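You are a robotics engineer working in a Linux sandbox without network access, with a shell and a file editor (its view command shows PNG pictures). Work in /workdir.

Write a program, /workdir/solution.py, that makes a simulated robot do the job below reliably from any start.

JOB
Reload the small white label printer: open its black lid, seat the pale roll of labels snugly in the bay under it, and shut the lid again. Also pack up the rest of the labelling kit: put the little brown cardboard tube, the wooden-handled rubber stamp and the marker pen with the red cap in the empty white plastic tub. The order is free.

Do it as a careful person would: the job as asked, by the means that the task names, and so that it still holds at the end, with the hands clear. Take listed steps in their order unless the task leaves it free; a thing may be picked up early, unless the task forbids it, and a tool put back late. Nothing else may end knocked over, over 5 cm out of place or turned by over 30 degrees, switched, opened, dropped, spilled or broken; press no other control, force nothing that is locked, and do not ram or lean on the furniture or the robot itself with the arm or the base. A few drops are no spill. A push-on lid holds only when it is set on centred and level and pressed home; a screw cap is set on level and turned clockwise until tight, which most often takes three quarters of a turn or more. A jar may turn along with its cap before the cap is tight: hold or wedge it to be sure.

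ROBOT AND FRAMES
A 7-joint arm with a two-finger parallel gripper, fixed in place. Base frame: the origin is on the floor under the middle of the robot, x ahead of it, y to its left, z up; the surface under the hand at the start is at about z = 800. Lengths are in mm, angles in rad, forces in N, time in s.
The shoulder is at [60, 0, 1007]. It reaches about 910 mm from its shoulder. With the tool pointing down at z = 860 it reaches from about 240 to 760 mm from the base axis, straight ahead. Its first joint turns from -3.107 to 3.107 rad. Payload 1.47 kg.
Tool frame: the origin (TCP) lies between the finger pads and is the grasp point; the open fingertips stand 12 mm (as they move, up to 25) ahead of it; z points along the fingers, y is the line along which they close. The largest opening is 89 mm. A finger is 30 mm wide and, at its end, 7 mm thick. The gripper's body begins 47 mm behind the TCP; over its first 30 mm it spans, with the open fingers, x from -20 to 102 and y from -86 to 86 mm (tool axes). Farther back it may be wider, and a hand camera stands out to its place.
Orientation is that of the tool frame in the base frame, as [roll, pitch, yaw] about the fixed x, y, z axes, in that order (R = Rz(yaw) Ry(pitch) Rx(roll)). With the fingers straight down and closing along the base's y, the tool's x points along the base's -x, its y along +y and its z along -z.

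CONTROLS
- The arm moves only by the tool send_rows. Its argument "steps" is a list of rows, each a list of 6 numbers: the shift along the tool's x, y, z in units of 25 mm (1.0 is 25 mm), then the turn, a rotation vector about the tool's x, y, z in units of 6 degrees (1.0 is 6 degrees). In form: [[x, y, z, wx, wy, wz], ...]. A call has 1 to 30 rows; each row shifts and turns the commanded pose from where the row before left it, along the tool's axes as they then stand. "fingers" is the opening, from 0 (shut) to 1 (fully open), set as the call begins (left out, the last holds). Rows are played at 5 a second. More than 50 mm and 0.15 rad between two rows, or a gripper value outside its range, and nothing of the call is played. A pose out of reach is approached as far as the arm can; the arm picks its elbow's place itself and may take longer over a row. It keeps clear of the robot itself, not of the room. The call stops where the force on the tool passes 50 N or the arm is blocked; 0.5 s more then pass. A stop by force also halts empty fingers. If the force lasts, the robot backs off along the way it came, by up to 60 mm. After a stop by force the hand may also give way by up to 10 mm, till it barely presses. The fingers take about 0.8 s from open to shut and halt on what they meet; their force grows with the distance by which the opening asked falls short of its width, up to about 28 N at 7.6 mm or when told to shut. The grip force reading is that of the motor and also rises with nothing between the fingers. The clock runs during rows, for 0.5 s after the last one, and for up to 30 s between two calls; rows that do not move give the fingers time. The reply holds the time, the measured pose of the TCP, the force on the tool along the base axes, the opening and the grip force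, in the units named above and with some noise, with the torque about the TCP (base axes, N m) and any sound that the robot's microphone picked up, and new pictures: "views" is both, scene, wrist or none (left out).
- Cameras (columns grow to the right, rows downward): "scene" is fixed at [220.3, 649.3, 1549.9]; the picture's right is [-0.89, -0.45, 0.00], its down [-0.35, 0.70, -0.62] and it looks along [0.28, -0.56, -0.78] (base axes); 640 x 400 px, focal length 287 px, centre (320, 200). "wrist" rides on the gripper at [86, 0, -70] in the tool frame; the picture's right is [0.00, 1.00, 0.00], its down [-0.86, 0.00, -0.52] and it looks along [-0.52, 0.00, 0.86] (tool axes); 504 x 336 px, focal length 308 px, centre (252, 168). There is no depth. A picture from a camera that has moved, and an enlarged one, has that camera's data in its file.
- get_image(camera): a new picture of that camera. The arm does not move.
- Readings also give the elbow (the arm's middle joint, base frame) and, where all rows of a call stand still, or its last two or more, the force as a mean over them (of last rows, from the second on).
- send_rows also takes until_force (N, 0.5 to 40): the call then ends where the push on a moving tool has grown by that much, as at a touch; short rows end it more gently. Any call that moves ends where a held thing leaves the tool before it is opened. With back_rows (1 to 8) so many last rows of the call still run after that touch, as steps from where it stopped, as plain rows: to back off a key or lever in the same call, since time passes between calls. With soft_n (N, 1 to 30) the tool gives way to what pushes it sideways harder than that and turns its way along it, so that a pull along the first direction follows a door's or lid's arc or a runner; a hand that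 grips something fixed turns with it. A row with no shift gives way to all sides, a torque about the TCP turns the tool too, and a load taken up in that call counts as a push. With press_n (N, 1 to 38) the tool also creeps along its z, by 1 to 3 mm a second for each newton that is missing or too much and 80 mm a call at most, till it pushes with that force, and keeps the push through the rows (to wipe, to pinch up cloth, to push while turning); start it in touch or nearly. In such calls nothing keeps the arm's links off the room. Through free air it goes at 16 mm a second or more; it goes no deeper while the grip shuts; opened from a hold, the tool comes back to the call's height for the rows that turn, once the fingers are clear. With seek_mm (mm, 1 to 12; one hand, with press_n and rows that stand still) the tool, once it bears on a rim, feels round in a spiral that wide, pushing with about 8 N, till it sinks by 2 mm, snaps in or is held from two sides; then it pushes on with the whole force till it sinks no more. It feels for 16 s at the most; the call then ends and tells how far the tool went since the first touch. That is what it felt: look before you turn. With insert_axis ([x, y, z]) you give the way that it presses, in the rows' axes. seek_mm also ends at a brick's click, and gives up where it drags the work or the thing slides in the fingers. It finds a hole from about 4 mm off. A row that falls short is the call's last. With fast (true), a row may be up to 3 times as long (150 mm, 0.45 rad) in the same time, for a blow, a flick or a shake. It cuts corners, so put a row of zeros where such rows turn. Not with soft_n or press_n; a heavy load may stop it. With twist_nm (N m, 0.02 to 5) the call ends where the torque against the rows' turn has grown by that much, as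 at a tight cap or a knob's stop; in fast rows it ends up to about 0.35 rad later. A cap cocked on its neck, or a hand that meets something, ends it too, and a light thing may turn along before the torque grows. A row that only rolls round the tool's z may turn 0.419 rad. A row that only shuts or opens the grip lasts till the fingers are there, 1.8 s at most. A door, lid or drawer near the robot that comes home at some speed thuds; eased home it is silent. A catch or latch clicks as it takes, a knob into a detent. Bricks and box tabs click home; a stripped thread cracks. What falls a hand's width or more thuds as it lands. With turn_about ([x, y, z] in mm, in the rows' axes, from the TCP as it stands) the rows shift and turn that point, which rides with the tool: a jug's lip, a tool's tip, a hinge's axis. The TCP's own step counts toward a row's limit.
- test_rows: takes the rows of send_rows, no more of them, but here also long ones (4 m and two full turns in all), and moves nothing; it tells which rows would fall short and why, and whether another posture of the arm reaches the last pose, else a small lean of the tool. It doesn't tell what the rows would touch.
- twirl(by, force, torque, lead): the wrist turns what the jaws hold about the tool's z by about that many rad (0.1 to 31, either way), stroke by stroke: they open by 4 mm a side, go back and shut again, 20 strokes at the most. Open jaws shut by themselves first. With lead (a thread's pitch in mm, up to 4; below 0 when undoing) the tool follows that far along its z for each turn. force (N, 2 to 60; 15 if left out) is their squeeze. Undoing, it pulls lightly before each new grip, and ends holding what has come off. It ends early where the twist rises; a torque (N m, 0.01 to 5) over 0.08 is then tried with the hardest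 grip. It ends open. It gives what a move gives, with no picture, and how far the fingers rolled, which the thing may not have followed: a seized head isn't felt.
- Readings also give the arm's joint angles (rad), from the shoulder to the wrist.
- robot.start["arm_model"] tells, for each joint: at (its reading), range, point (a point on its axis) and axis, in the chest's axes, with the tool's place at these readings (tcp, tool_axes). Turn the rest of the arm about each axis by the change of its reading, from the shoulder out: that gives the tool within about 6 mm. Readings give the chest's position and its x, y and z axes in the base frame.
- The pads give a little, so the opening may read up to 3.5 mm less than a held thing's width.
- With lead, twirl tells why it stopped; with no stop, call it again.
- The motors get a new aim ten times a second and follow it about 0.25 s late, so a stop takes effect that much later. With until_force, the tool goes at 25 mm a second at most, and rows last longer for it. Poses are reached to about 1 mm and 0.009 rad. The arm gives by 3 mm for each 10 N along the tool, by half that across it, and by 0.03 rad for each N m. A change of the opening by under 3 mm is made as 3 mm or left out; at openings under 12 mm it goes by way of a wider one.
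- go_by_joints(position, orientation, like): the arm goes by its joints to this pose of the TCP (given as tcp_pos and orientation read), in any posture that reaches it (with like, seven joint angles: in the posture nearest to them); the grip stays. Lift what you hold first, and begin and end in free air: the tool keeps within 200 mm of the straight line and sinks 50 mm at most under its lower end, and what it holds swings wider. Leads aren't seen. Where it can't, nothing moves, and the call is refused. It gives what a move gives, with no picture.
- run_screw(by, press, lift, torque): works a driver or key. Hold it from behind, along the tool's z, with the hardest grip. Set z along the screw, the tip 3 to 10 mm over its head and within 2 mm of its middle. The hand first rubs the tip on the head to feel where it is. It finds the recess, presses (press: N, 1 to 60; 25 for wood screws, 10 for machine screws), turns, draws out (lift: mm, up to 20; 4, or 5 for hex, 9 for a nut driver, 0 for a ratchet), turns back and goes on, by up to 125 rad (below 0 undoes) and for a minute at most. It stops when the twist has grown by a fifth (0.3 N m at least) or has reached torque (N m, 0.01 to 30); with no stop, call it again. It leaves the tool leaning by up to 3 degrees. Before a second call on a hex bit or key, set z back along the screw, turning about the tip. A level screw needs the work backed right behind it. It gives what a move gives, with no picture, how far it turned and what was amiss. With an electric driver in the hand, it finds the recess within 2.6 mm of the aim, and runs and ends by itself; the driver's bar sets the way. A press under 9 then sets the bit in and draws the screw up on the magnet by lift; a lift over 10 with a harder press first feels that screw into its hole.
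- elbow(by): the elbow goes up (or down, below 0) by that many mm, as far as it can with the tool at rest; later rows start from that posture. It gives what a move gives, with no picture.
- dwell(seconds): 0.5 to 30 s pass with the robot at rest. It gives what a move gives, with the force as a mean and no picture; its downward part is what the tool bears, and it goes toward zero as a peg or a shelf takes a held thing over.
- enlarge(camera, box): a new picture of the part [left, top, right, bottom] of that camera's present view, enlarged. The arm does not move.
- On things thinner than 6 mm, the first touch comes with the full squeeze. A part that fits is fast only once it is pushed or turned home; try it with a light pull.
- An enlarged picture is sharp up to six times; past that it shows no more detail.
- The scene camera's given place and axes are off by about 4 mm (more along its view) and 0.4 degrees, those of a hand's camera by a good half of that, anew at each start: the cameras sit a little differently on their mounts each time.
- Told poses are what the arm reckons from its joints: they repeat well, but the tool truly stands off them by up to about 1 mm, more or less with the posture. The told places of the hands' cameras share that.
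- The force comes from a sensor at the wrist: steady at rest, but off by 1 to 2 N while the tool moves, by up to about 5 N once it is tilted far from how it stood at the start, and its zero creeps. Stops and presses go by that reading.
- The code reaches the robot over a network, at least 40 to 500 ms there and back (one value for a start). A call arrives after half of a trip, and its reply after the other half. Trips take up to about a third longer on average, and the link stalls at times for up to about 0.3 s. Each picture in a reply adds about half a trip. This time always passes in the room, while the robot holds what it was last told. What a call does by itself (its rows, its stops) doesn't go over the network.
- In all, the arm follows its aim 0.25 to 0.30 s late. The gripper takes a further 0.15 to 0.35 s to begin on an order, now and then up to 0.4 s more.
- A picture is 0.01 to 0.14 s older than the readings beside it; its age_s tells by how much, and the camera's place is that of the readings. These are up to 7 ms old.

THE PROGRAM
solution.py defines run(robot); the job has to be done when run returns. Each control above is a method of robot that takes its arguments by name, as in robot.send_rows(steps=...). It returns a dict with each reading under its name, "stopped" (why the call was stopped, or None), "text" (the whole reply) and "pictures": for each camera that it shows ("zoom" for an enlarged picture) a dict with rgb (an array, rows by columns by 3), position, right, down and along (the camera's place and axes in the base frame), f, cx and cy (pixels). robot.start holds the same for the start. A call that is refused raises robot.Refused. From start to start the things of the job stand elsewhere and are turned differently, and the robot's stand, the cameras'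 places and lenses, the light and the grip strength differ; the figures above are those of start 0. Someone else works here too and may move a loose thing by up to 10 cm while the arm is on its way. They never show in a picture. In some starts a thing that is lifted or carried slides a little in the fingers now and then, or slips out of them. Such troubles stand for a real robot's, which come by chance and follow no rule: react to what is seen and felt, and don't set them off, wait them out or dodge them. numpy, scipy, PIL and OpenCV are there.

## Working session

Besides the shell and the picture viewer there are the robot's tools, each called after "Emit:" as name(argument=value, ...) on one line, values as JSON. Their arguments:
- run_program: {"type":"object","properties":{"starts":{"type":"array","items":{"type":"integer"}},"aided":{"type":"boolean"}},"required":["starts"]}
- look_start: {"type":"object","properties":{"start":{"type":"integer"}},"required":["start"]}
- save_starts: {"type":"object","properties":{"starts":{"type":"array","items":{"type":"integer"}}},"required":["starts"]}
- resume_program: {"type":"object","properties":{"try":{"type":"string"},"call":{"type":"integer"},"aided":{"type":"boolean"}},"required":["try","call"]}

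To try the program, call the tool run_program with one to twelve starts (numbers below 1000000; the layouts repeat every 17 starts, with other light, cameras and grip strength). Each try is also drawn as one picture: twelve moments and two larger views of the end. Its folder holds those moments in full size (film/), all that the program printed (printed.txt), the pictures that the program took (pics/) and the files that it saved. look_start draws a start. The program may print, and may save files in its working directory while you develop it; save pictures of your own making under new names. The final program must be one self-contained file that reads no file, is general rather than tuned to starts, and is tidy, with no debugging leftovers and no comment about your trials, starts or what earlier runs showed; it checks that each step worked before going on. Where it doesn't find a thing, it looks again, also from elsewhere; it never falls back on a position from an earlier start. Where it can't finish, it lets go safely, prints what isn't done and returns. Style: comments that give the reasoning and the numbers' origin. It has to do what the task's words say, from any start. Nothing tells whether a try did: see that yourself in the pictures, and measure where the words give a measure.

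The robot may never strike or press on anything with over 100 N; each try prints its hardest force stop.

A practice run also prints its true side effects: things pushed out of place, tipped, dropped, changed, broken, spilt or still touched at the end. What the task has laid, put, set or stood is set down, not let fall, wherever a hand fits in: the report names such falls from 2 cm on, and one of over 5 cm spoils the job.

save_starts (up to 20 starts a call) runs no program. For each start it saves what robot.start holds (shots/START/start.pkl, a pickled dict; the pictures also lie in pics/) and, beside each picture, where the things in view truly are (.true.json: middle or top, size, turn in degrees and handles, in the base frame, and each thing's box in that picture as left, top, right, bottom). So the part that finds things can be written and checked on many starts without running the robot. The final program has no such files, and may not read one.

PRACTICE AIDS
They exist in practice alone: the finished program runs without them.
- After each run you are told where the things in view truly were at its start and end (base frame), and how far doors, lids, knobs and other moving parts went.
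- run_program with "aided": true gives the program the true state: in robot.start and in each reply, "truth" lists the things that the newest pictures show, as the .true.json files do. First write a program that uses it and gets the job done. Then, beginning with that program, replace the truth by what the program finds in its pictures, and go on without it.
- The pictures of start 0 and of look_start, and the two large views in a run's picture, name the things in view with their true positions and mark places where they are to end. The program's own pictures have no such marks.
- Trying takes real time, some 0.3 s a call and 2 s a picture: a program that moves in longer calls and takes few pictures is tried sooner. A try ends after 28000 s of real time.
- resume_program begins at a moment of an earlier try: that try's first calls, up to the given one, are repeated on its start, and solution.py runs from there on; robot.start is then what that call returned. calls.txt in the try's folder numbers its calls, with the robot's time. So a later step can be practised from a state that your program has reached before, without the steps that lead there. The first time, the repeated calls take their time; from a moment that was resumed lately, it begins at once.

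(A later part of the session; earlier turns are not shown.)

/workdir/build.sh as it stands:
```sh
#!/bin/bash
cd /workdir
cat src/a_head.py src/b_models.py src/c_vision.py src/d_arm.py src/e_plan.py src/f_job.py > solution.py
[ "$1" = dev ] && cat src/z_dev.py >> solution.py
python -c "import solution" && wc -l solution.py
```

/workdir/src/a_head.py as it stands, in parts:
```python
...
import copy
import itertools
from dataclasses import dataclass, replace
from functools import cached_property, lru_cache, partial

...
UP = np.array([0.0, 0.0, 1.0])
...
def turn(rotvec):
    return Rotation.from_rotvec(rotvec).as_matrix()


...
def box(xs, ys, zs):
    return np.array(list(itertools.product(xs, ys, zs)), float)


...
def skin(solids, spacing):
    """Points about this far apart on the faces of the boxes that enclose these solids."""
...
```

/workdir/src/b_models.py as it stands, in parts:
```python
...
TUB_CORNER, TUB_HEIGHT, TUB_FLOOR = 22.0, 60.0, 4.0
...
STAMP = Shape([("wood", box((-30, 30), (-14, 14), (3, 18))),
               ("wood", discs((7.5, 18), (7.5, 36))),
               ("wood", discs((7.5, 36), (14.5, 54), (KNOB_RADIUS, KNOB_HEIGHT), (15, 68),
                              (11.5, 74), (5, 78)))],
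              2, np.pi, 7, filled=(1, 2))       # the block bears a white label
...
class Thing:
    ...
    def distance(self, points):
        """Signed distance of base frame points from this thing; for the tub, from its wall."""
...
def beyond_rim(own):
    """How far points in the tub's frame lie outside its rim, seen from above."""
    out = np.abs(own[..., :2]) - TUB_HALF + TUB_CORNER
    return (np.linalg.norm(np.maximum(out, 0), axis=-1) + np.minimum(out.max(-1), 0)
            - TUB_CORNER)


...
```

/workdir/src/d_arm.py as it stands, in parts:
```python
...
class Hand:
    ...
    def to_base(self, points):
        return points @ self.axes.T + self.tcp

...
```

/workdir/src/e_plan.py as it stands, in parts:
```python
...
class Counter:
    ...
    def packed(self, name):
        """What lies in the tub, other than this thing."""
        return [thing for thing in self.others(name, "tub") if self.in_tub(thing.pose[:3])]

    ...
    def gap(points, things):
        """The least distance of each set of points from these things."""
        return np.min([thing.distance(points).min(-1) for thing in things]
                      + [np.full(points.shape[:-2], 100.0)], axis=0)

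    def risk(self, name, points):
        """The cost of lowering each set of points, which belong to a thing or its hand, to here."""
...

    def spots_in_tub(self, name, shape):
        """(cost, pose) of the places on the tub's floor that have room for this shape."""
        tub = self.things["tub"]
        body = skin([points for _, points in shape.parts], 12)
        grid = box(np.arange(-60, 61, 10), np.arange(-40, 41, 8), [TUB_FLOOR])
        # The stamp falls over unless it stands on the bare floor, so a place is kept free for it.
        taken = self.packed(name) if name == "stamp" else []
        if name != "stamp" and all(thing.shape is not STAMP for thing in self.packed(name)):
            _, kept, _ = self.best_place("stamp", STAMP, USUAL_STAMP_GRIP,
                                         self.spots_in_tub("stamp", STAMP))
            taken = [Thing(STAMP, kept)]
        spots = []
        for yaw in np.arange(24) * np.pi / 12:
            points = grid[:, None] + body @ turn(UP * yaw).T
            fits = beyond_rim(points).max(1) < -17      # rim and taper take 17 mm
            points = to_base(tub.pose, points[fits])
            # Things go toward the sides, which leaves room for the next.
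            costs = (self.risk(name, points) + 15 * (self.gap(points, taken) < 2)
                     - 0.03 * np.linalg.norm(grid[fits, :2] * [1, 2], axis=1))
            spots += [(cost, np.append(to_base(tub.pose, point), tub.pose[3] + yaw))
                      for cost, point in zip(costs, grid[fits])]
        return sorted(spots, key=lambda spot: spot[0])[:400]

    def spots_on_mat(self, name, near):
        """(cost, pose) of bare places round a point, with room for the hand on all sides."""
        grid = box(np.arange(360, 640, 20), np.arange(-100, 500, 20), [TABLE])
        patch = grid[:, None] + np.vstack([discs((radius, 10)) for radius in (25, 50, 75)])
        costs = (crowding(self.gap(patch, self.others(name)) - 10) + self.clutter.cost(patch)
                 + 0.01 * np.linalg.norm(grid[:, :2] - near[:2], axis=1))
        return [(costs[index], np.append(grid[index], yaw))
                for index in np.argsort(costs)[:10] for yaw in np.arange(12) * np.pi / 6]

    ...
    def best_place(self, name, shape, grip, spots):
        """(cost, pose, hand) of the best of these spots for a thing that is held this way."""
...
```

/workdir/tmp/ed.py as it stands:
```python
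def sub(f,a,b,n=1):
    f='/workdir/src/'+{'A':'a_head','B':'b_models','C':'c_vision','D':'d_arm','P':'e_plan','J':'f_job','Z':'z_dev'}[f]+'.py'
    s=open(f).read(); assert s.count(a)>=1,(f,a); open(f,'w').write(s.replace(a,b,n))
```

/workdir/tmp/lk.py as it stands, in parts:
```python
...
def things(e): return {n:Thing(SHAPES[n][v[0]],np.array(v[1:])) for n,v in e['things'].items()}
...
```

View /workdir/tmp/a.png

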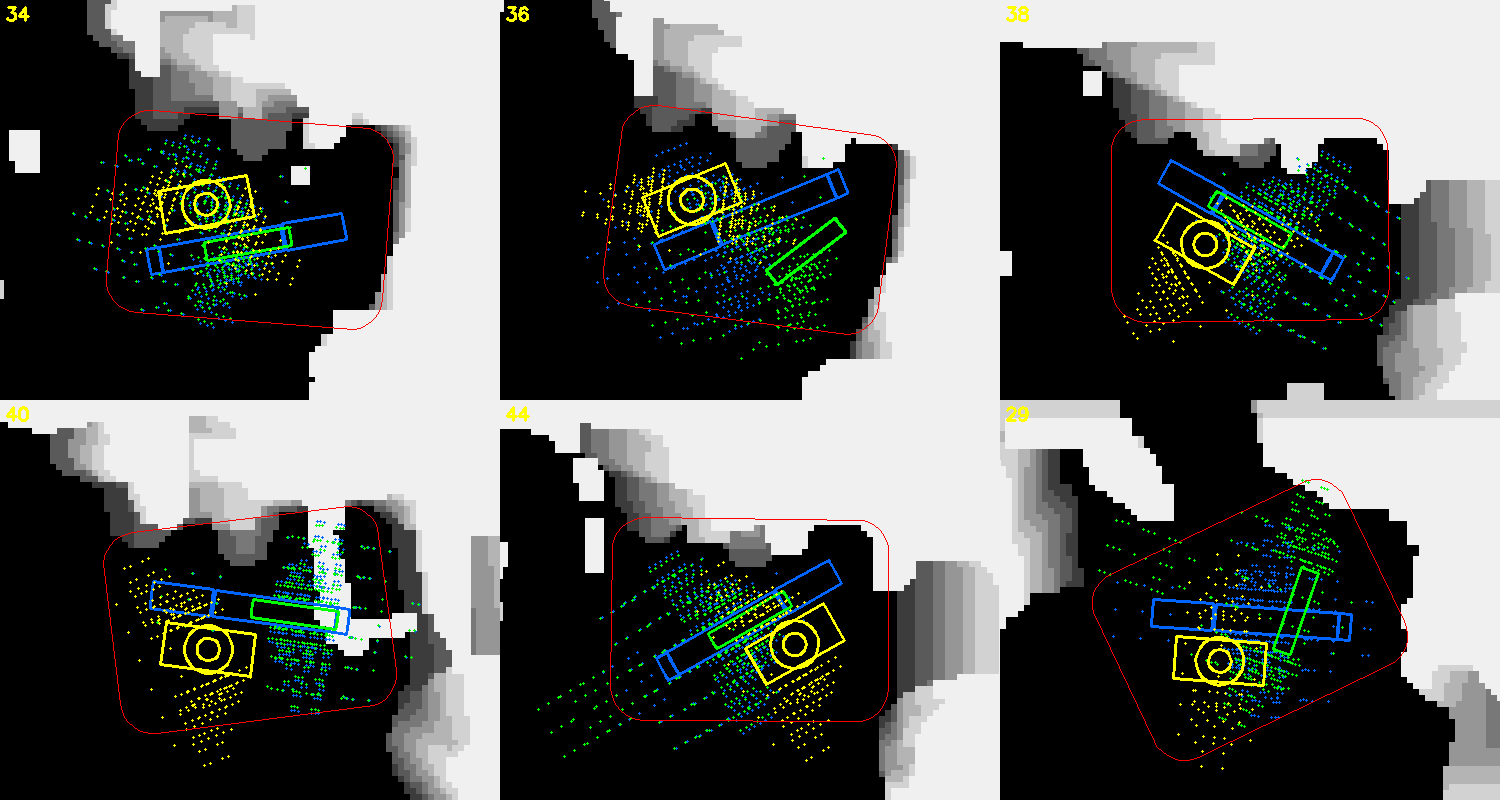

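```bash
cd /workdir/tmp; python - <<'E'
from ed import sub
s=open('/workdir/src/e_plan.py').read()
a=s.index('    def spots_in_tub'); b=s.index('    def spots_on_mat')
s=s[:a]+'''    def spots_in_tub(self, name, shape):
        """(cost, pose) of the places on the tub's floor that have room for this shape."""
        tub = self.things["tub"]
        body = skin([points for _, points in shape.parts], 12)
        grid = box(np.arange(-60, 61, 10), np.arange(-40, 41, 8), [TUB_FLOOR])
        poses, bodies = [], []
        for yaw in np.arange(24) * np.pi / 12:
            points = grid[:, None] + body @ turn(UP * yaw).T
            fits = beyond_rim(points).max(1) < -17      # rim and taper take 17 mm
            poses += [np.append(point, tub.pose[3] + yaw) for point in to_base(tub.pose, grid[fits])]
            bodies += list(to_base(tub.pose, points[fits]))
        bodies = np.array(bodies)
        costs = self.risk(name, bodies)
        # The stamp falls over unless it stands on the bare floor, so it needs a place of its own.
        if name == "stamp":
            costs += STACKING * (self.gap(bodies, self.packed(name)) < 2)
        elif self.things.get("stamp") not in self.packed(name):
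            costs += np.min([cost + STACKING * (Thing(STAMP, pose).distance(bodies).min(1) < 4)
                             for cost, pose in self.stamp_places()], axis=0)
        return [(costs[index], poses[index]) for index in np.argsort(costs)[:600]]

    def stamp_places(self):
        """(cost, pose) of the best place for the stamp in each 30 mm square of the tub."""
        squares = defaultdict(list)
        for cost, pose in self.spots_in_tub("stamp", STAMP):
            squares[tuple(pose[:2] // 30)].append((cost, pose))
        return [self.best_place("stamp", STAMP, USUAL_STAMP_GRIP, spots)[:2]
                for spots in squares.values()]

'''+s[b:]
open('/workdir/src/e_plan.py','w').write(s)
sub('P','''LEANS =''','''STACKING = 15.0                         # the cost of standing the stamp on another thing
LEANS =''')
sub('A','import itertools\n','import itertools\nfrom collections import defaultdict\n')
E
python tp2.py 019_start34 019_start36 019_start38 019_start40 019_start44 017_start29
```

```text
34 tub [ 690.2 -128.1  800.     1.5]
  pen w17 x0 l24 h87 c2 | 20 h-62 [  0. -27.] wall9 fruit9 cl2 body100 hand100 4+0.8s
  tube w12 x0 l24 h-95 c6 | 21 h-62 [  0. -27.] wall10 fruit9 cl3 body-6 hand1 5+2.1s
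  stamp w32 x0 l24 h2 c1 | 4 h-5 [24. -2.] wall20 fruit23 cl1 body4 hand27 1+0.4s
36 tub [ 723.3 -133.1  800.     1.4]
  pen w17 x0 l24 h178 c9 | 29 h-68 [  9. -22.] wall2 fruit10 cl3 body100 hand100 3+0.8s
  tube w12 x0 l24 h24 c14 | 45 h-50 [  6. -26.] wall4 fruit12 cl3 body12 hand-2 3+2.2s
  stamp w32 x0 l12 h55 c1 | 26 h-8 [12. -2.] wall10 fruit11 cl12 body4 hand29 1+0.4s
38 tub [786.9  21.3 800.    1.6]
  pen w17 x0 l24 h23 c2 | 27 h60 [12. 21.] wall2 fruit1 cl2 body100 hand100 3+0.8s
  tube w12 x0 l24 h37 c7 | 36 h60 [12. 21.] wall4 fruit2 cl2 body-6 hand2 6+1.9s
  stamp w32 x0 l24 h-28 c1 | 3 h30 [21. 12.] wall18 fruit25 cl0 body6 hand27 1+0.4s
40 tub [726.   79.3 800.    1.7]
  pen w17 x-32 l12 h17 c5 | 13 h82 [ 2. 12.] wall8 fruit1 cl4 body100 hand100 2+0.7s
  tube w12 x0 l12 h72 c3 | 23 h82 [ 2. 12.] wall10 fruit1 cl3 body-6 hand2 10+2.2s
  stamp w32 x0 l24 h13 c1 | 4 h-68 [  9. -22.] wall9 fruit9 cl2 body8 hand26 1+0.4s
44 tub [762.4  -1.9 800.    1.6]
  pen w17 x0 l-12 h54 c3 | 25 h120 [  6. -10.] wall8 fruit7 cl7 body100 hand100 2+0.7s
  tube w12 x0 l-24 h-18 c10 | 32 h120 [ 12. -21.] wall4 fruit11 cl2 body-6 hand2 5+1.7s
  stamp w32 x0 l24 h43 c1 | 5 h-60 [ 12. -21.] wall11 fruit10 cl2 body6 hand27 1+0.4s
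29 tub [651.7 -11.1 800.    2. ]
  pen w17 x0 l12 h64 c1 | 4 h101 [-2. 12.] wall8 fruit24 cl0 body100 hand100 1+0.7s
  tube w57 x0 l-12 h190 c18 | 14 h26 [-11.  -5.] wall5 fruit48 cl0 body20 hand5 1+1.0s
  stamp w32 x0 l24 h-22 c2 | 9 h26 [22. 10.] wall9 fruit45 cl1 body4 hand29 1+0.4s
```

View /workdir/tmp/a.png

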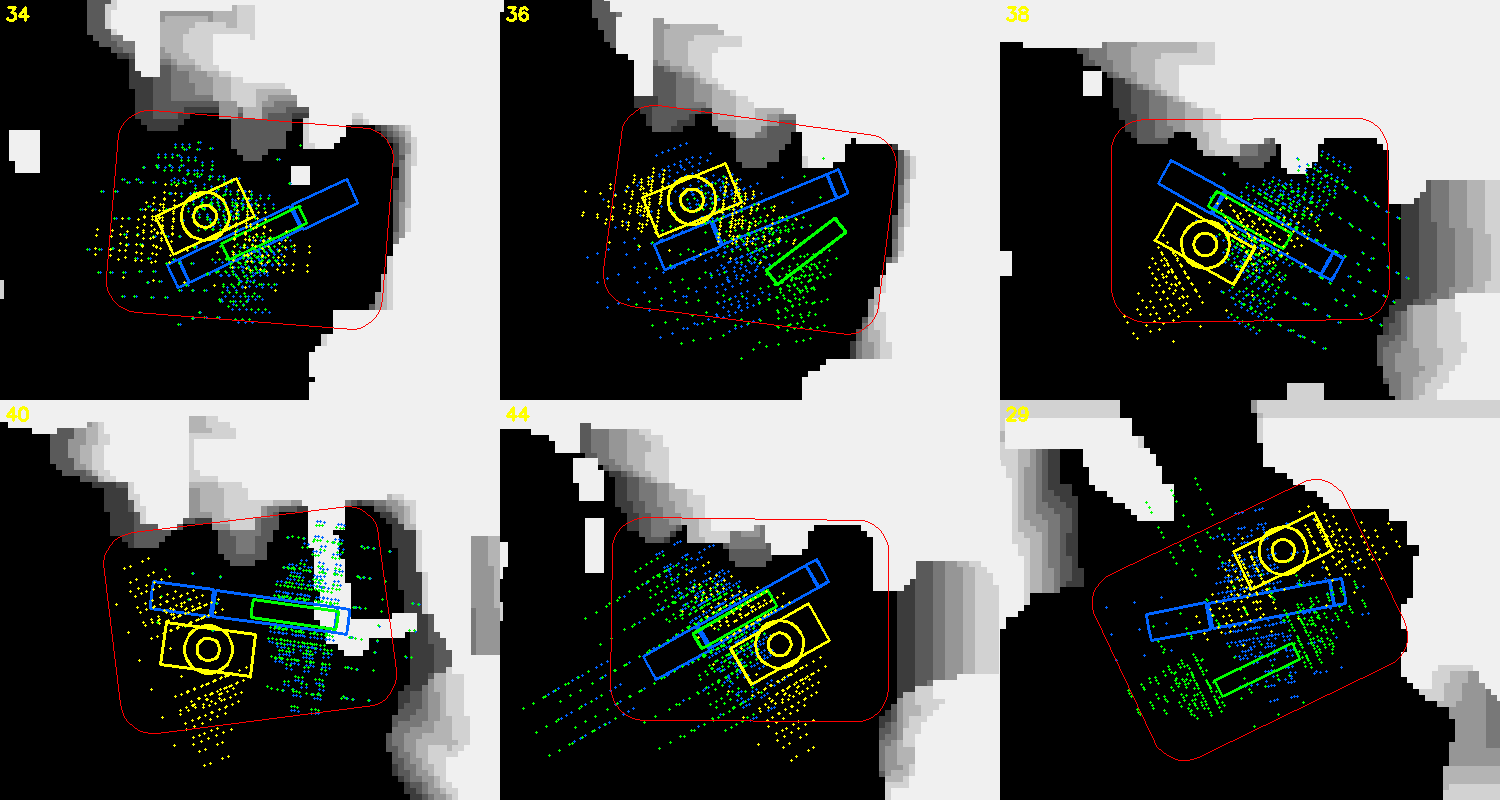

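```bash
cd /workdir/tmp; python - <<'E'
from ed import sub
sub('P','STACKING = 15.0 ','STACKING = 8.0  ')
sub('P','''                + self.clutter.cost(points))''','''                + 2 * self.clutter.cost(points))''')
E
python tp2.py 019_start34 019_start36 019_start38 019_start40 019_start44 ; cd ..; ./build.sh dev
```

```text
34 tub [ 690.2 -128.1  800.     1.5]
  pen w17 x0 l24 h87 c2 | 20 h-65 [ 10. -22.] wall2 fruit14 cl0 body100 hand100 4+0.8s
  tube w12 x0 l24 h-95 c6 | 35 h-47 [  7. -26.] wall4 fruit18 cl2 body12 hand0 6+2.3s
  stamp w32 x0 l24 h2 c1 | 16 h-5 [24. -2.] wall10 fruit16 cl2 body4 hand27 1+0.4s
36 tub [ 723.3 -133.1  800.     1.4]
  pen w17 x0 l24 h178 c9 | 26 h-68 [  9. -22.] wall2 fruit10 cl3 body100 hand100 2+0.8s
  tube w12 x0 l24 h24 c16 | 41 h-35 [ 12. -24.] wall3 fruit13 cl2 body6 hand0 3+2.3s
  stamp w32 x0 l12 h55 c1 | 19 h22 [11.  5.] wall21 fruit15 cl0 body-6 hand28 1+0.4s
38 tub [786.9  21.3 800.    1.6]
  pen w17 x0 l24 h23 c2 | 32 h60 [12. 21.] wall2 fruit1 cl2 body100 hand100 3+0.8s
  tube w12 x0 l24 h37 c7 | 43 h60 [12. 21.] wall4 fruit2 cl2 body-6 hand2 6+2.0s
  stamp w32 x0 l24 h-28 c1 | 3 h30 [21. 12.] wall18 fruit25 cl0 body6 hand27 1+0.4s
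40 tub [726.   79.3 800.    1.7]
  pen w17 x-32 l12 h17 c5 | 17 h82 [ 2. 12.] wall8 fruit1 cl4 body100 hand100 3+0.8s
  tube w12 x0 l12 h72 c3 | 28 h82 [ 2. 12.] wall10 fruit1 cl3 body-6 hand2 9+2.3s
  stamp w32 x0 l24 h13 c1 | 6 h-68 [  9. -22.] wall9 fruit12 cl0 body3 hand26 1+0.4s
44 tub [762.4  -1.9 800.    1.6]
  pen w17 x0 l24 h54 c2 | 27 h-60 [ 12. -21.] wall2 fruit11 cl2 body100 hand100 3+0.7s
  tube w12 x0 l-24 h-18 c11 | 42 h120 [ 12. -21.] wall2 fruit13 cl0 body-6 hand2 6+1.9s
  stamp w32 x0 l-24 h73 c1 | 10 h135 [ 17. -17.] wall7 fruit19 cl0 body6 hand27 1+0.4s
1463 solution.py
```

Emit:
run_program(starts=[19,38,40], aided=true)

```text
start 19: the program ran to its end; ended at 694 s after 340 calls; force stops 0; side effects: none; picture: runs/020_start19/film.png
truly, at the start (base frame, mm): label roll lid middle [475.0, -25.0, 876.0], turned to -0.0 degrees (shut 0.0, open 105.0); label roll middle [591.0, 136.0, 824.0], turned -57.0 degrees; spent roll core middle [768.0, 27.0, 806.0], turned 24.0 degrees; empty white tub middle [725.0, -133.0, 830.0], turned 83.0 degrees; rubber stamp middle [496.0, 180.0, 839.0], turned -5.0 degrees; marker pen middle [519.0, 249.0, 809.0], turned -1.0 degrees; label printer middle [426.0, -20.0, 836.0], turned -97.0 degrees
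truly, at the end (base frame, mm): label roll lid middle [476.0, -28.0, 876.0], turned to -0.0 degrees (shut 0.0, open 105.0); empty white tub middle [725.0, -132.0, 830.0], turned 83.0 degrees; rubber stamp middle [732.0, -131.0, 829.0], turned -64.0 degrees; marker pen middle [737.0, -127.0, 812.0], turned 113.0 degrees; label printer middle [427.0, -22.0, 836.0], turned -97.0 degrees; avocado middle [587.0, -271.0, 942.0], turned -144.0 degrees; avocado middle [549.0, -315.0, 953.0], turned 115.0 degrees; avocado middle [627.0, -275.0, 977.0], turned 74.0 degrees; avocado middle [678.0, -241.0, 955.0], turned 84.0 degrees; avocado middle [577.0, -323.0, 905.0], turned -85.0 degrees; avocado middle [664.0, -290.0, 958.0], turned 75.0 degrees; avocado middle [607.0, -336.0, 955.0], turned 95.0 degrees; lime middle [716.0, 178.0, 828.0], turned -148.0 degrees; deep enamel bowl middle [635.0, -322.0, 898.0], turned 83.0 degrees; lime middle [755.0, 145.0, 856.0], turned -176.0 degrees; lettuce middle [391.0, -392.0, 920.0], turned 83.0 degrees
truly, parts that move: label roll lid turns from 0 (shut) to 105 (open) degrees: -0 at the start, -0 to 101.5 on the way, -0 at the end; water mister trigger turns from 0 (shut) to 20 (open) degrees: -0 at the start, -0 to -0 on the way, -0 at the end
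pen touch 1.8
tube touch 4.1
stamp touch 11.7
rim 0.0 middle 0.15
rim 0.99 middle 0.19
254 s: the roll slipped out
rim 0.99 middle 0.21
roll touch -0.3
rim 0.97 middle 0.98
roll top True 0.8
rim 0.97 middle 0.99
rim 0.0 middle 0.16
tab top 1.8 0
pressed 10 1.1 0
pressed 20 -2.2 1
340 s: a move ended early: the arm fell short
rim 0.0 middle 0.15
tab top -1.7 0
pressed 10 -1.9 0
pressed 20 -2.0 0
pressed 36 -2.1 0
365 s: a move ended early: the arm fell short
rim 0.0 middle 0.15
tab top -1.9 0
pressed 10 -2.1 0
pressed 20 -2.2 0
pressed 36 -2.3 0
390 s: a move ended early: the arm fell short
rim 0.0 middle 0.14
tab top -1.7 0
pressed 10 -1.9 0
pressed 20 -2.0 0
pressed 36 -2.1 0
414 s: a move ended early: the arm fell short
rim 0.0 middle 0.15
tab top -1.9 0
pressed 10 -2.1 0
pressed 20 -2.2 0
pressed 36 -2.3 0
438 s: a move ended early: the arm fell short
rim 0.0 middle 0.15
tab top -1.9 0
pressed 10 -2.0 0
pressed 20 -2.1 0
pressed 36 -2.2 0
463 s: a move ended early: the arm fell short
rim 0.0 middle 0.14
tab top -2.0 0
pressed 10 -2.2 0
pressed 20 -2.3 0
pressed 36 -2.4 0
488 s: a move ended early: the arm fell short
rim 0.0 middle 0.15
tab top -1.9 0
pressed 10 -2.1 0
pressed 20 -2.2 0
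pressed 36 -2.3 0
517 s: a move ended early: the arm fell short
rim 0.0 middle 0.15
tab top -1.9 0
pressed 10 -2.1 0
pressed 20 -2.1 0
pressed 36 -2.3 0
542 s: a move ended early: the arm fell short
rim 0.0 middle 0.15
tab top -2.0 0
pressed 10 -2.2 0
pressed 20 -2.3 0
pressed 36 -2.4 0
567 s: a move ended early: the arm fell short
rim 0.0 middle 0.16
tab top -2.0 0
pressed 10 -2.1 0
pressed 20 -2.2 0
pressed 36 -2.3 0
592 s: a move ended early: the arm fell short
rim 0.0 middle 0.16
tab top -2.1 0
pressed 10 -2.2 0
pressed 20 -2.3 0
pressed 36 -2.4 0
616 s: a move ended early: the arm fell short
rim 0.0 middle 0.15
tab top -2.0 0
pressed 10 -2.2 0
pressed 20 -2.3 0
pressed 36 -2.4 0
640 s: a move ended early: the arm fell short
rim 0.0 middle 0.14
tab top -1.8 0
pressed 10 -2.0 0
pressed 20 -2.1 0
pressed 36 -2.2 0
665 s: a move ended early: the arm fell short
rim 0.0 middle 0.15
tab top -2.0 0
pressed 10 -2.2 0
pressed 20 -2.3 0
pressed 36 -2.4 0
690 s: a move ended early: the arm fell short
Not done: the printer is not reloaded and shut

start 38: the program ran to its end; ended at 314 s after 151 calls; force stops 0; side effects: none; picture: runs/020_start38/film.png
truly, at the start (base frame, mm): label roll lid middle [525.0, 95.0, 876.0], turned to -0.0 degrees (shut 0.0, open 105.0); label roll middle [485.0, 183.0, 824.0], turned 170.0 degrees; spent roll core middle [622.0, 171.0, 806.0], turned 38.0 degrees; empty white tub middle [787.0, 21.0, 830.0], turned 91.0 degrees; rubber stamp middle [400.0, 191.0, 839.0], turned -178.0 degrees; marker pen middle [434.0, 347.0, 809.0], turned 22.0 degrees; label printer middle [476.0, 95.0, 836.0], turned -89.0 degrees
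truly, at the end (base frame, mm): label roll lid middle [526.0, 93.0, 876.0], turned to -0.0 degrees (shut 0.0, open 105.0); spent roll core middle [787.0, 21.0, 827.0], turned -60.0 degrees; empty white tub middle [787.0, 21.0, 830.0], turned 91.0 degrees; rubber stamp middle [772.0, -9.0, 843.0], turned -60.0 degrees; marker pen middle [787.0, 16.0, 813.0], turned -60.0 degrees; label printer middle [476.0, 93.0, 836.0], turned -90.0 degrees; avocado middle [668.0, -133.0, 942.0], turned -137.0 degrees; avocado middle [709.0, -133.0, 977.0], turned 81.0 degrees; avocado middle [637.0, -183.0, 953.0], turned 123.0 degrees; avocado middle [718.0, -111.0, 921.0], turned 113.0 degrees; avocado middle [755.0, -92.0, 955.0], turned 92.0 degrees; avocado middle [747.0, -143.0, 958.0], turned 82.0 degrees; avocado middle [665.0, -187.0, 905.0], turned -77.0 degrees; avocado middle [697.0, -196.0, 955.0], turned 102.0 degrees; avocado middle [728.0, -176.0, 906.0], turned -121.0 degrees; deep enamel bowl middle [722.0, -179.0, 898.0], turned 91.0 degrees
truly, parts that move: label roll lid turns from 0 (shut) to 105 (open) degrees: -0 at the start, -0 to 100.4 on the way, -0 at the end
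pen touch -0.6
tube touch 17.3
stamp touch -0.7
rim 0.0 middle 0.16
rim 0.99 middle 0.03
roll touch -0.0
rim 0.98 middle 0.97
roll top True 1.0
rim 0.99 middle 0.97
rim 0.0 middle 0.19
tab top 1.6 0
pressed 10 -1.8 1
tab top -2.1
rim 0.0 middle 0.15
rim 0.0 middle 0.15
Done.

start 40: the program ran to its end; ended at 1440 s after 695 calls; force stops 0; side effects: avocado was pushed out of place; avocado was pushed out of place; picture: runs/020_start40/film.png
truly, at the start (base frame, mm): label roll lid middle [458.0, 125.0, 876.0], turned to -0.0 degrees (shut 0.0, open 105.0); label roll middle [330.0, 291.0, 824.0], turned -62.0 degrees; spent roll core middle [519.0, 289.0, 806.0], turned -108.0 degrees; empty white tub middle [727.0, 78.0, 830.0], turned 97.0 degrees; rubber stamp middle [271.0, 420.0, 839.0], turned 163.0 degrees; marker pen middle [488.0, 364.0, 809.0], turned 16.0 degrees; lettuce middle [462.0, -251.0, 920.0], turned 97.0 degrees; avocado middle [598.0, -140.0, 953.0], turned 129.0 degrees; avocado middle [624.0, -88.0, 942.0], turned -131.0 degrees; avocado middle [665.0, -83.0, 977.0], turned 87.0 degrees; avocado middle [660.0, -147.0, 955.0], turned 108.0 degrees; avocado middle [627.0, -141.0, 905.0], turned -71.0 degrees; avocado middle [704.0, -89.0, 958.0], turned 88.0 degrees; avocado middle [672.0, -61.0, 921.0], turned 119.0 degrees; avocado middle [699.0, -196.0, 951.0], turned 116.0 degrees; avocado middle [707.0, -38.0, 955.0], turned 98.0 degrees
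truly, at the end (base frame, mm): label roll lid middle [461.0, 123.0, 876.0], turned to -0.0 degrees (shut 0.0, open 105.0); spent roll core middle [721.0, 102.0, 810.0], turned -38.0 degrees; empty white tub middle [726.0, 79.0, 830.0], turned 97.0 degrees; rubber stamp middle [704.0, 52.0, 843.0], turned 113.0 degrees; marker pen middle [486.0, 399.0, 809.0], turned 0.0 degrees; label printer middle [412.0, 118.0, 836.0], turned -84.0 degrees; avocado middle [660.0, -47.0, 954.0], turned 122.0 degrees; avocado middle [625.0, -88.0, 941.0], turned -130.0 degrees; avocado middle [672.0, -62.0, 917.0], turned 118.0 degrees; avocado middle [706.0, -47.0, 947.0], turned 89.0 degrees; lime middle [665.0, 323.0, 829.0], turned 180.0 degrees; avocado middle [694.0, -95.0, 953.0], turned 96.0 degrees; lime middle [646.0, 379.0, 828.0], turned -135.0 degrees; deep enamel bowl middle [683.0, -127.0, 898.0], turned 97.0 degrees; lime middle [692.0, 355.0, 856.0], turned -162.0 degrees; lettuce middle [462.0, -251.0, 920.0], turned 97.0 degrees
truly, parts that move: label roll lid turns from 0 (shut) to 105 (open) degrees: -0 at the start, -0 to 102.5 on the way, -0 at the end
dle 0.18
tab top -2.2 0
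pressed 10 -2.3 0
pressed 20 -2.4 0
pressed 36 -2.6 0
701 s: a move ended early: the arm fell short
rim 0.0 middle 0.19
tab top -2.2 0
pressed 10 -2.3 0
pressed 20 -2.4 0
pressed 36 -2.6 0
726 s: a move ended early: the arm fell short
rim 0.0 middle 0.18
tab top -2.1 0
pressed 10 -2.2 0
pressed 20 -2.3 0
pressed 36 -2.5 0
750 s: a move ended early: the arm fell short
rim 0.0 middle 0.18
tab top -2.1 0
pressed 10 -2.2 0
pressed 20 -2.3 0
pressed 36 -2.5 0
775 s: a move ended early: the arm fell short
rim 0.0 middle 0.17
tab top -2.3 0
pressed 10 -2.4 0
pressed 20 -2.5 0
pressed 36 -2.7 0
799 s: a move ended early: the arm fell short
rim 0.0 middle 0.18
tab top -2.3 0
pressed 10 -2.4 0
pressed 20 -2.5 0
pressed 36 -2.7 0
824 s: a move ended early: the arm fell short
862 s: a move ended early: the arm fell short
pen touch -0.2
pen touch 68.8
908 s: the pen did not touch down where it should
pen touch -0.3
pen touch 68.1
957 s: the pen did not touch down where it should
pen touch -0.2
pen touch 67.1
1004 s: the pen did not touch down where it should
pen touch 1.2
1054 s: the pen slipped out
pen touch 66.1
1131 s: the pen did not touch down where it should
pen touch 3.5
pen touch 65.3
1178 s: the pen did not touch down where it should
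pen touch 2.9
1223 s: the tub is not where it was
pen touch 0.6
rim 0.0 middle 0.17
tab top -2.2 0
pressed 10 -2.3 0
pressed 20 -2.4 0
pressed 36 -2.6 0
1265 s: a move ended early: the arm fell short
rim 0.0 middle 0.17
tab top -2.2 0
pressed 10 -2.3 0
pressed 20 -2.4 0
pressed 36 -2.6 0
1289 s: a move ended early: the arm fell short
rim 0.0 middle 0.17
tab top -2.2 0
pressed 10 -2.3 0
pressed 20 -2.4 0
pressed 36 -2.6 0
1313 s: a move ended early: the arm fell short
rim 0.0 middle 0.19
tab top -2.3 0
pressed 10 -2.4 0
pressed 20 -2.5 0
pressed 36 -2.7 0
1338 s: a move ended early: the arm fell short
rim 0.0 middle 0.19
tab top -2.3 0
pressed 10 -2.4 0
pressed 20 -2.5 0
pressed 36 -2.7 0
1362 s: a move ended early: the arm fell short
rim 0.0 middle 0.17
tab top -2.3 0
pressed 10 -2.4 0
pressed 20 -2.5 0
pressed 36 -2.6 0
1387 s: a move ended early: the arm fell short
rim 0.0 middle 0.18
tab top -2.2 0
pressed 10 -2.3 0
pressed 20 -2.4 0
pressed 36 -2.6 0
1412 s: a move ended early: the arm fell short
rim 0.0 middle 0.18
tab top -2.0 0
pressed 10 -2.1 0
pressed 20 -2.2 0
pressed 36 -2.4 0
1436 s: a move ended early: the arm fell short
Not done: the pen is not in the tub; the printer is not reloaded and shut
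```

```bash
cd /workdir; grep -E "^t" runs/020_start19/log.txt | awk -F'[t ]' '{t=$2+0; if (t>322 && t<343) print}' | cut -c1-230; echo; head -30 runs/020_start40/printed.txt; grep -E "^t|LOOK|FIT (tub|pen)" runs/020_start40/log.txt | awk '/LOOK 13 /,/LOOK 24 /' | cut -c1-200
```

```text
t322.4 tcp[470.3 -27.6 947.2] h-7 l[-0.  0.] F[-0.2, 0.3, -1.0] w46.4 g0.1 q[-0.3 -0.2  0.2  2.3  0.   1.   0. ] 
t325.6 tcp[ 449.   -54.1 1045. ] h45 l[22. 22.] F[-0.9, 0.1, -0.1] w88.8 g0.1 q[-0.1 -0.5 -0.2  2.4  0.4  1.  -1.3] 
t326.5 tcp[ 449.1  -54.1 1045. ] h45 l[22. 22.] F[-0.6, 0.2, -0.1] w88.8 g0.1 q[-0.1 -0.5 -0.2  2.4  0.4  1.  -1.3] 
t330.1 tcp[446.7 -25.6 965.9] h-7 l[ 0. -0.] F[-0.1, 0.2, 0.0] w0.0 g21.2 q[-0.3 -0.3  0.2  2.3  0.1  1.1 -0. ] 
t331.0 tcp[446.5 -25.7 965.9] h-7 l[ 0. -0.] F[0.0, -0.1, 0.1] w0.0 g21.8 q[-0.3 -0.3  0.2  2.3  0.1  1.1 -0. ] 
t332.0 tcp[447.4 -23.6 939.5] h-6 l[-0. -0.] F[0.2, 0.0, -0.3] w0.0 g22.0 q[-0.3 -0.2  0.2  2.4  0.1  1.  -0. ] 
t335.0 tcp[447.5 -24.  922.1] h-6 l[0. 0.] F[-0.3, 0.2, 0.9] w0.0 g21.9 q[-0.3 -0.2  0.2  2.4  0.1  1.  -0. ] stopped in row 12: the force on the tool changed by as much  stopped in row 12=the force on the tool changed by as much 
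t337.3 tcp[447.3 -24.  921.4] h-6 l[-0. -0.] F[-5.0, 0.8, 10.1] w0.0 g22.2 q[-0.3 -0.2  0.2  2.4  0.1  1.  -0. ] 
t339.6 tcp[446.7 -23.6 918.1] h-6 l[ 0. -0.] F[-9.5, 1.2, 18.8] w0.0 g21.8 q[-0.3 -0.2  0.2  2.4  0.1  0.9 -0. ]  heard=click
t340.5 tcp[447.4 -24.  920.4] h-6 l[-0.  0.] F[0.0, 0.3, -0.2] w0.0 g22.0 q[-0.3 -0.2  0.2  2.4  0.1  0.9 -0. ] 
t342.6 tcp[447.6 -24.1 920.7] h-6 l[0. 0.] F[0.2, 0.3, -0.2] w10.0 g0.1 q[-0.3 -0.2  0.2  2.4  0.1  0.9 -0. ] 

pen touch 50.7
92 s: the pen did not touch down where it should
pen touch 1.8
pen touch 42.6
142 s: the pen did not touch down where it should
pen touch 0.0
pen touch 34.3
190 s: the pen did not touch down where it should
pen touch 19.6
pen touch 33.6
239 s: the pen did not touch down where it should
pen touch 0.0
pen touch 33.8
290 s: the pen did not touch down where it should
pen touch 0.1
pen touch 33.4
340 s: the pen did not touch down where it should
pen touch 3.5
pen touch 33.3
391 s: the pen did not touch down where it should
pen touch 1.8
pen touch 33.6
440 s: the pen did not touch down where it should
pen touch -0.4
tube touch -0.6
stamp touch -0.0
rim 0.0 middle 0.18
rim 0.99 middle 0.11
roll touch -0.5
rim 0.97 middle 0.98
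LOOK 13 mat [ 4.87 -0.02 -0.14] 
   FIT pen [0] 0.90 seen 1.00 [484.7 364.2 800.    0.3] err -3.3 0.2 0.9
   FIT tube [0] 0.94 seen 1.00 [519.7 288.  800.    1.3] err 0.7 -1.0 0.1
t70.4 tcp[ 448.9  364.9 1045.2] h-0 l[32. -0.] F[0.0, -0.2, 0.3] w88.7 g0.1 q[-0.4 -0.2  1.2  2.1 -0.3  0.8  1. ]  out of reach, approached as far as the arm can=row 1
t73.0 tcp[449.  353.2 939.3] h17 l[11.  3.] F[0.2, 0.1, 0.2] w39.2 g0.1 q[-0.3  0.2  1.2  2.1 -0.4  0.8  0.7] 
t73.9 tcp[449.1 353.6 939.5] h17 l[11.  3.] F[0.0, -0.1, 0.3] w39.2 g0.0 q[-0.3  0.2  1.2  2.1 -0.4  0.8  0.7] 
LOOK 14 mat [ 4.92 -0.02 -0.14] 
   FIT pen [0] 0.93 seen 0.95 [485.1 364.3 800.    0.3] err -2.9 0.3 1.1
   FIT tube [0] 0.95 seen 1.00 [520.5 287.2 800.    1.3] err 1.5 -1.8 -0.2
t75.1 tcp[449.8 354.2 869.5] h17 l[11.  3.] F[0.2, -0.1, 0.1] w39.2 g0.1 q[-0.2  0.4  1.   2.1 -0.6  0.7  0.9] 
t76.0 tcp[449.8 354.  869.6] h17 l[12.  3.] F[0.0, -0.2, 0.5] w39.2 g0.0 q[-0.2  0.4  1.   2.1 -0.6  0.7  0.9] 
LOOK 15 mat [ 4.96 -0.02 -0.14] 
   FIT pen [0] 0.91 seen 0.89 [484.3 363.4 800.    0.3] err -3.7 -0.6 1.2
   FIT tube [0] 0.95 seen 1.00 [520.3 285.  800.    1.3] err 1.3 -4.0 0.1
t78.4 tcp[449.4 352.8 829.6] h17 l[11.  3.] F[0.0, -0.1, 0.5] w39.2 g0.1 q[-0.1  0.4  0.9  2.1 -0.7  0.6  1. ] 
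t80.7 tcp[449.4 352.8 829.7] h17 l[11.  3.] F[0.0, -0.2, 0.4] w16.7 g20.1 q[-0.1  0.4  0.9  2.1 -0.7  0.6  1. ] 
t81.6 tcp[449.7 351.3 859.6] h17 l[12.  4.] F[0.1, -0.1, 0.0] w16.7 g19.3 q[-0.2  0.4  1.   2.1 -0.7  0.7  0.9] 
t83.4 tcp[449.3 351.4 859.2] h17 l[12.  4.] F[0.1, -0.3, 0.1] w16.7 g19.6 q[-0.1  0.3  0.8  2.2 -0.5  0.6  0.8]  out of reach, approached as far as the arm can=row 1
t87.7 tcp[729.7  44.9 945.6] h82 l[ 2. 12.] F[-0.2, -0.4, 0.4] w16.7 g20.1 q[-0.4  0.8  0.6  1.1 -0.3  1.3 -1.3] 
t88.6 tcp[729.3  44.8 945.1] h82 l[ 2. 12.] F[-0.2, -0.2, -0.1] w16.7 g19.6 q[-0.4  0.8  0.6  1.1 -0.3  1.3 -1.3] 
LOOK 16 mat [ 4.88 -0.03 -0.15] in hand [33.3  1.2 29.7]
   FIT tub [0] 0.69 seen 0.52 [724.3  77.1 800.    1.7] err -2.7 -0.9 0.1
t89.8 tcp[728.9  44.2 898.6] h82 l[ 2. 12.] F[0.2, -0.2, 0.1] w16.7 g20.3 q[-0.4  0.8  0.6  1.2 -0.3  1.2 -1.3] 
t90.7 tcp[728.8  44.2 898.5] h82 l[ 2. 12.] F[0.1, -0.2, -0.2] w16.7 g20.1 q[-0.4  0.8  0.6  1.2 -0.3  1.2 -1.3] 
LOOK 17 mat [ 4.8  -0.04 -0.15] in hand [33.9  2.  30.2]
   FIT tub [0] 0.48 seen 0.49 [724.6  74.2 800.    1.7] err -2.4 -3.8 -0.1
t92.5 tcp[729.2  43.8 884.3] h82 l[ 2. 12.] F[-0.1, 0.0, -0.3] w16.7 g20.0 q[-0.4  0.9  0.6  1.2 -0.3  1.2 -1.3] stopped in row 5: the force on the tool changed by as much a stopped in row 5=the force
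t93.6 tcp[729.6  44.1 930.9] h82 l[ 2. 12.] F[0.7, 0.2, -0.3] w16.7 g20.0 q[-0.4  0.8  0.6  1.1 -0.2  1.3 -1.3] 
t98.7 tcp[442.9 400.  879.3] h0 l[12.  0.] F[0.3, 0.0, 0.0] w16.7 g20.5 q[ 0.2  0.4  0.7  2.  -0.6  0.8  1.2] 
t101.0 tcp[444.  400.  841.9] h-0 l[12. -0.] F[0.2, -0.2, 0.4] w16.7 g20.1 q[ 0.2  0.4  0.7  2.  -0.6  0.8  1.3] 
t103.3 tcp[444.6 400.1 831.4] h-0 l[12. -0.] F[0.1, 0.1, -0.1] w16.7 g20.4 q[ 0.3  0.5  0.6  2.  -0.7  0.7  1.3] stopped in row 8: the force on the tool changed by as much a stopped in row 8=the force
t104.2 tcp[443.6 400.4 832.9] h0 l[12.  0.] F[0.0, 0.0, 0.1] w16.7 g20.4 q[ 0.2  0.5  0.7  2.  -0.7  0.7  1.3] 
t106.2 tcp[443.6 400.4 832.9] h-0 l[12. -0.] F[-0.1, 0.1, 0.1] w26.8 g0.0 q[ 0.2  0.5  0.6  2.  -0.7  0.7  1.3] 
t107.5 tcp[443.7 400.2 943.4] h0 l[12.  0.] F[0.4, 0.0, -0.1] w26.8 g0.1 q[ 0.2  0.3  0.7  1.9 -0.4  1.   1.1] 
t110.6 tcp[ 405.8  400.7 1155.8] h-0 l[31. -0.] F[0.1, -0.2, 0.3] w88.4 g0.2 q[ 0.2 -0.1  0.8  1.7 -0.4  1.2  1.1] 
t111.5 tcp[ 406.2  400.6 1155.4] h-0 l[31. -0.] F[0.0, -0.2, 0.3] w88.4 g0.1 q[ 0.2 -0.1  0.8  1.7 -0.4  1.2  1.1] 
LOOK 18 mat [ 4.91 -0.02 -0.14] 
   FIT pen [0] 0.92 seen 1.00 [481.9 400.6 800.   -0. ] err -2.1 1.6 -0.3
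t113.6 tcp[ 443.9  400.5 1045.7] h0 l[31.  0.] F[0.0, -0.3, 0.2] w88.4 g0.1 q[ 0.2  0.   0.8  1.9 -0.6  0.9  1.2] 
t114.4 tcp[ 443.8  400.5 1045.5] h0 l[31.  0.] F[0.1, -0.2, 0.4] w88.4 g0.1 q[ 0.2  0.   0.8  1.9 -0.6  0.9  1.2] 
LOOK 19 mat [ 4.93 -0.02 -0.14] 
   FIT pen [0] 0.90 seen 1.00 [480.9 400.3 800.    0. ] err -3.1 1.3 0.0
   FIT tube [0] 0.94 seen 1.00 [519.6 287.  800.    1.3] err 0.6 -2.0 -0.2
t121.5 tcp[444.8 400.3 939.5] h0 l[12. -0.] F[0.3, 0.1, 0.4] w38.9 g0.0 q[ 0.1  0.3  0.8  1.9 -0.5  1.   1.1] 
t122.4 tcp[444.7 400.2 939.4] h0 l[12. -0.] F[0.1, -0.2, 0.3] w38.9 g0.1 q[ 0.1  0.3  0.8  1.9 -0.5  1.   1.1] 
LOOK 20 mat [ 4.93 -0.02 -0.14] 
   FIT pen [0] 0.89 seen 1.00 [481. 400. 800.   0.] err -3.0 1.0 1.2
   FIT tube [0] 0.94 seen 1.00 [520.5 285.5 800.    1.3] err 1.5 -3.5 0.1
t123.6 tcp[444.3 399.8 869.7] h1 l[12.  0.] F[0.4, -0.1, 0.1] w38.9 g0.0 q[ 0.2  0.4  0.7  2.  -0.6  0.8  1.2] 
t124.5 tcp[444.3 399.5 869.6] h1 l[12.  0.] F[0.1, -0.2, 0.2] w38.9 g0.0 q[ 0.2  0.4  0.7  2.  -0.6  0.8  1.2] 
LOOK 21 mat [ 4.89 -0.02 -0.14] 
   FIT pen [0] 0.92 seen 0.88 [480.7 399.  800.    0. ] err -3.3 0.0 0.7
t126.9 tcp[444.  398.1 829.2] h1 l[12.  0.] F[0.0, 0.0, 0.3] w38.9 g0.0 q[ 0.2  0.5  0.7  2.  -0.7  0.7  1.3] 
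t129.1 tcp[444.  398.1 829.4] h1 l[12.  0.] F[0.2, 0.1, 0.5] w16.7 g16.8 q[ 0.2  0.5  0.7  2.  -0.7  0.7  1.3] 
t130.0 tcp[445.  398.1 859.3] h1 l[12.  0.] F[-0.1, -0.3, 0.0] w16.7 g16.8 q[ 0.2  0.4  0.7  2.  -0.6  0.8  1.2] 
t135.6 tcp[727.7  43.5 942.8] h82 l[ 1. 12.] F[0.2, -0.1, 0.0] w16.7 g17.1 q[-0.4  0.8  0.6  1.1 -0.2  1.3 -1.3] 
t136.5 tcp[727.4  43.3 943.1] h82 l[ 1. 12.] F[-0.2, -0.2, 0.1] w16.7 g16.6 q[-0.4  0.8  0.6  1.1 -0.2  1.3 -1.3] 
LOOK 22 mat [ 4.88 -0.03 -0.15] in hand [34.2  2.  28.7]
   FIT tub [0] 0.70 seen 0.53 [725.5  75.5 800.    1.7] err -1.5 -2.5 0.9
t138.3 tcp[730.4  43.6 899.3] h82 l[ 1. 12.] F[-0.1, 0.0, -0.1] w16.7 g17.3 q[-0.4  0.8  0.6  1.2 -0.3  1.2 -1.3] 
t140.0 tcp[729.3  43.6 898.5] h82 l[ 1. 12.] F[0.0, 0.0, -0.1] w16.7 g17.4 q[-0.4  0.8  0.6  1.2 -0.3  1.2 -1.3] 
LOOK 23 mat [ 4.84 -0.04 -0.15] in hand [33.7  1.7 28.3]
   FIT tub [0] 0.47 seen 0.50 [724.7  73.8 800.    1.7] err -2.3 -4.2 -0.2
t142.1 tcp[729.5  45.  876.2] h82 l[ 1. 12.] F[0.1, 0.6, -0.3] w16.7 g16.8 q[-0.4  0.9  0.6  1.2 -0.3  1.2 -1.3] stopped in row 7: the force on the tool changed by as much a stopped in row 7=the force
t143.2 tcp[729.5  44.  931.1] h82 l[ 2. 12.] F[0.1, -0.2, -0.2] w16.7 g16.6 q[-0.4  0.8  0.6  1.1 -0.2  1.3 -1.3] 
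t148.2 tcp[443.4 400.5 878.8] h-0 l[12. -0.] F[0.1, -0.2, -0.1] w16.7 g16.7 q[ 0.2  0.4  0.7  2.  -0.6  0.8  1.2] 
t150.5 tcp[444.7 400.3 842.5] h-0 l[12.  0.] F[-0.7, -0.3, 2.4] w16.7 g16.6 q[ 0.2  0.4  0.7  2.  -0.6  0.8  1.3] 
t153.0 tcp[443.7 400.5 829.6] h-0 l[12.  0.] F[-0.1, 0.0, 1.6] w16.7 g16.6 q[ 0.3  0.5  0.6  2.  -0.7  0.7  1.3] stopped in row 9: the force on the tool changed by as much a stopped in row 9=the force
t153.9 tcp[443.7 400.2 830.2] h0 l[12.  0.] F[0.0, 0.0, 0.1] w16.7 g16.7 q[ 0.2  0.5  0.6  2.  -0.7  0.7  1.3] 
t155.9 tcp[443.8 400.  830.4] h0 l[12.  0.] F[0.0, -0.1, 0.4] w26.8 g0.1 q[ 0.2  0.5  0.6  2.  -0.7  0.7  1.3] 
t157.2 tcp[444.  400.2 940.3] h0 l[12.  0.] F[0.3, 0.0, 0.3] w26.8 g0.1 q[ 0.2  0.3  0.7  1.9 -0.4  0.9  1.1] 
t160.1 tcp[ 405.4  401.  1156. ] h0 l[31. -0.] F[-0.1, -0.3, 0.4] w88.7 g0.0 q[ 0.2 -0.1  0.8  1.7 -0.4  1.2  1.1] 
t161.0 tcp[ 405.9  401.  1155.3] h-0 l[31. -0.] F[0.2, -0.2, 0.3] w88.7 g0.1 q[ 0.2 -0.1  0.8  1.7 -0.4  1.2  1.1] 
LOOK 24 mat [ 4.9  -0.02 -0.14] 
```

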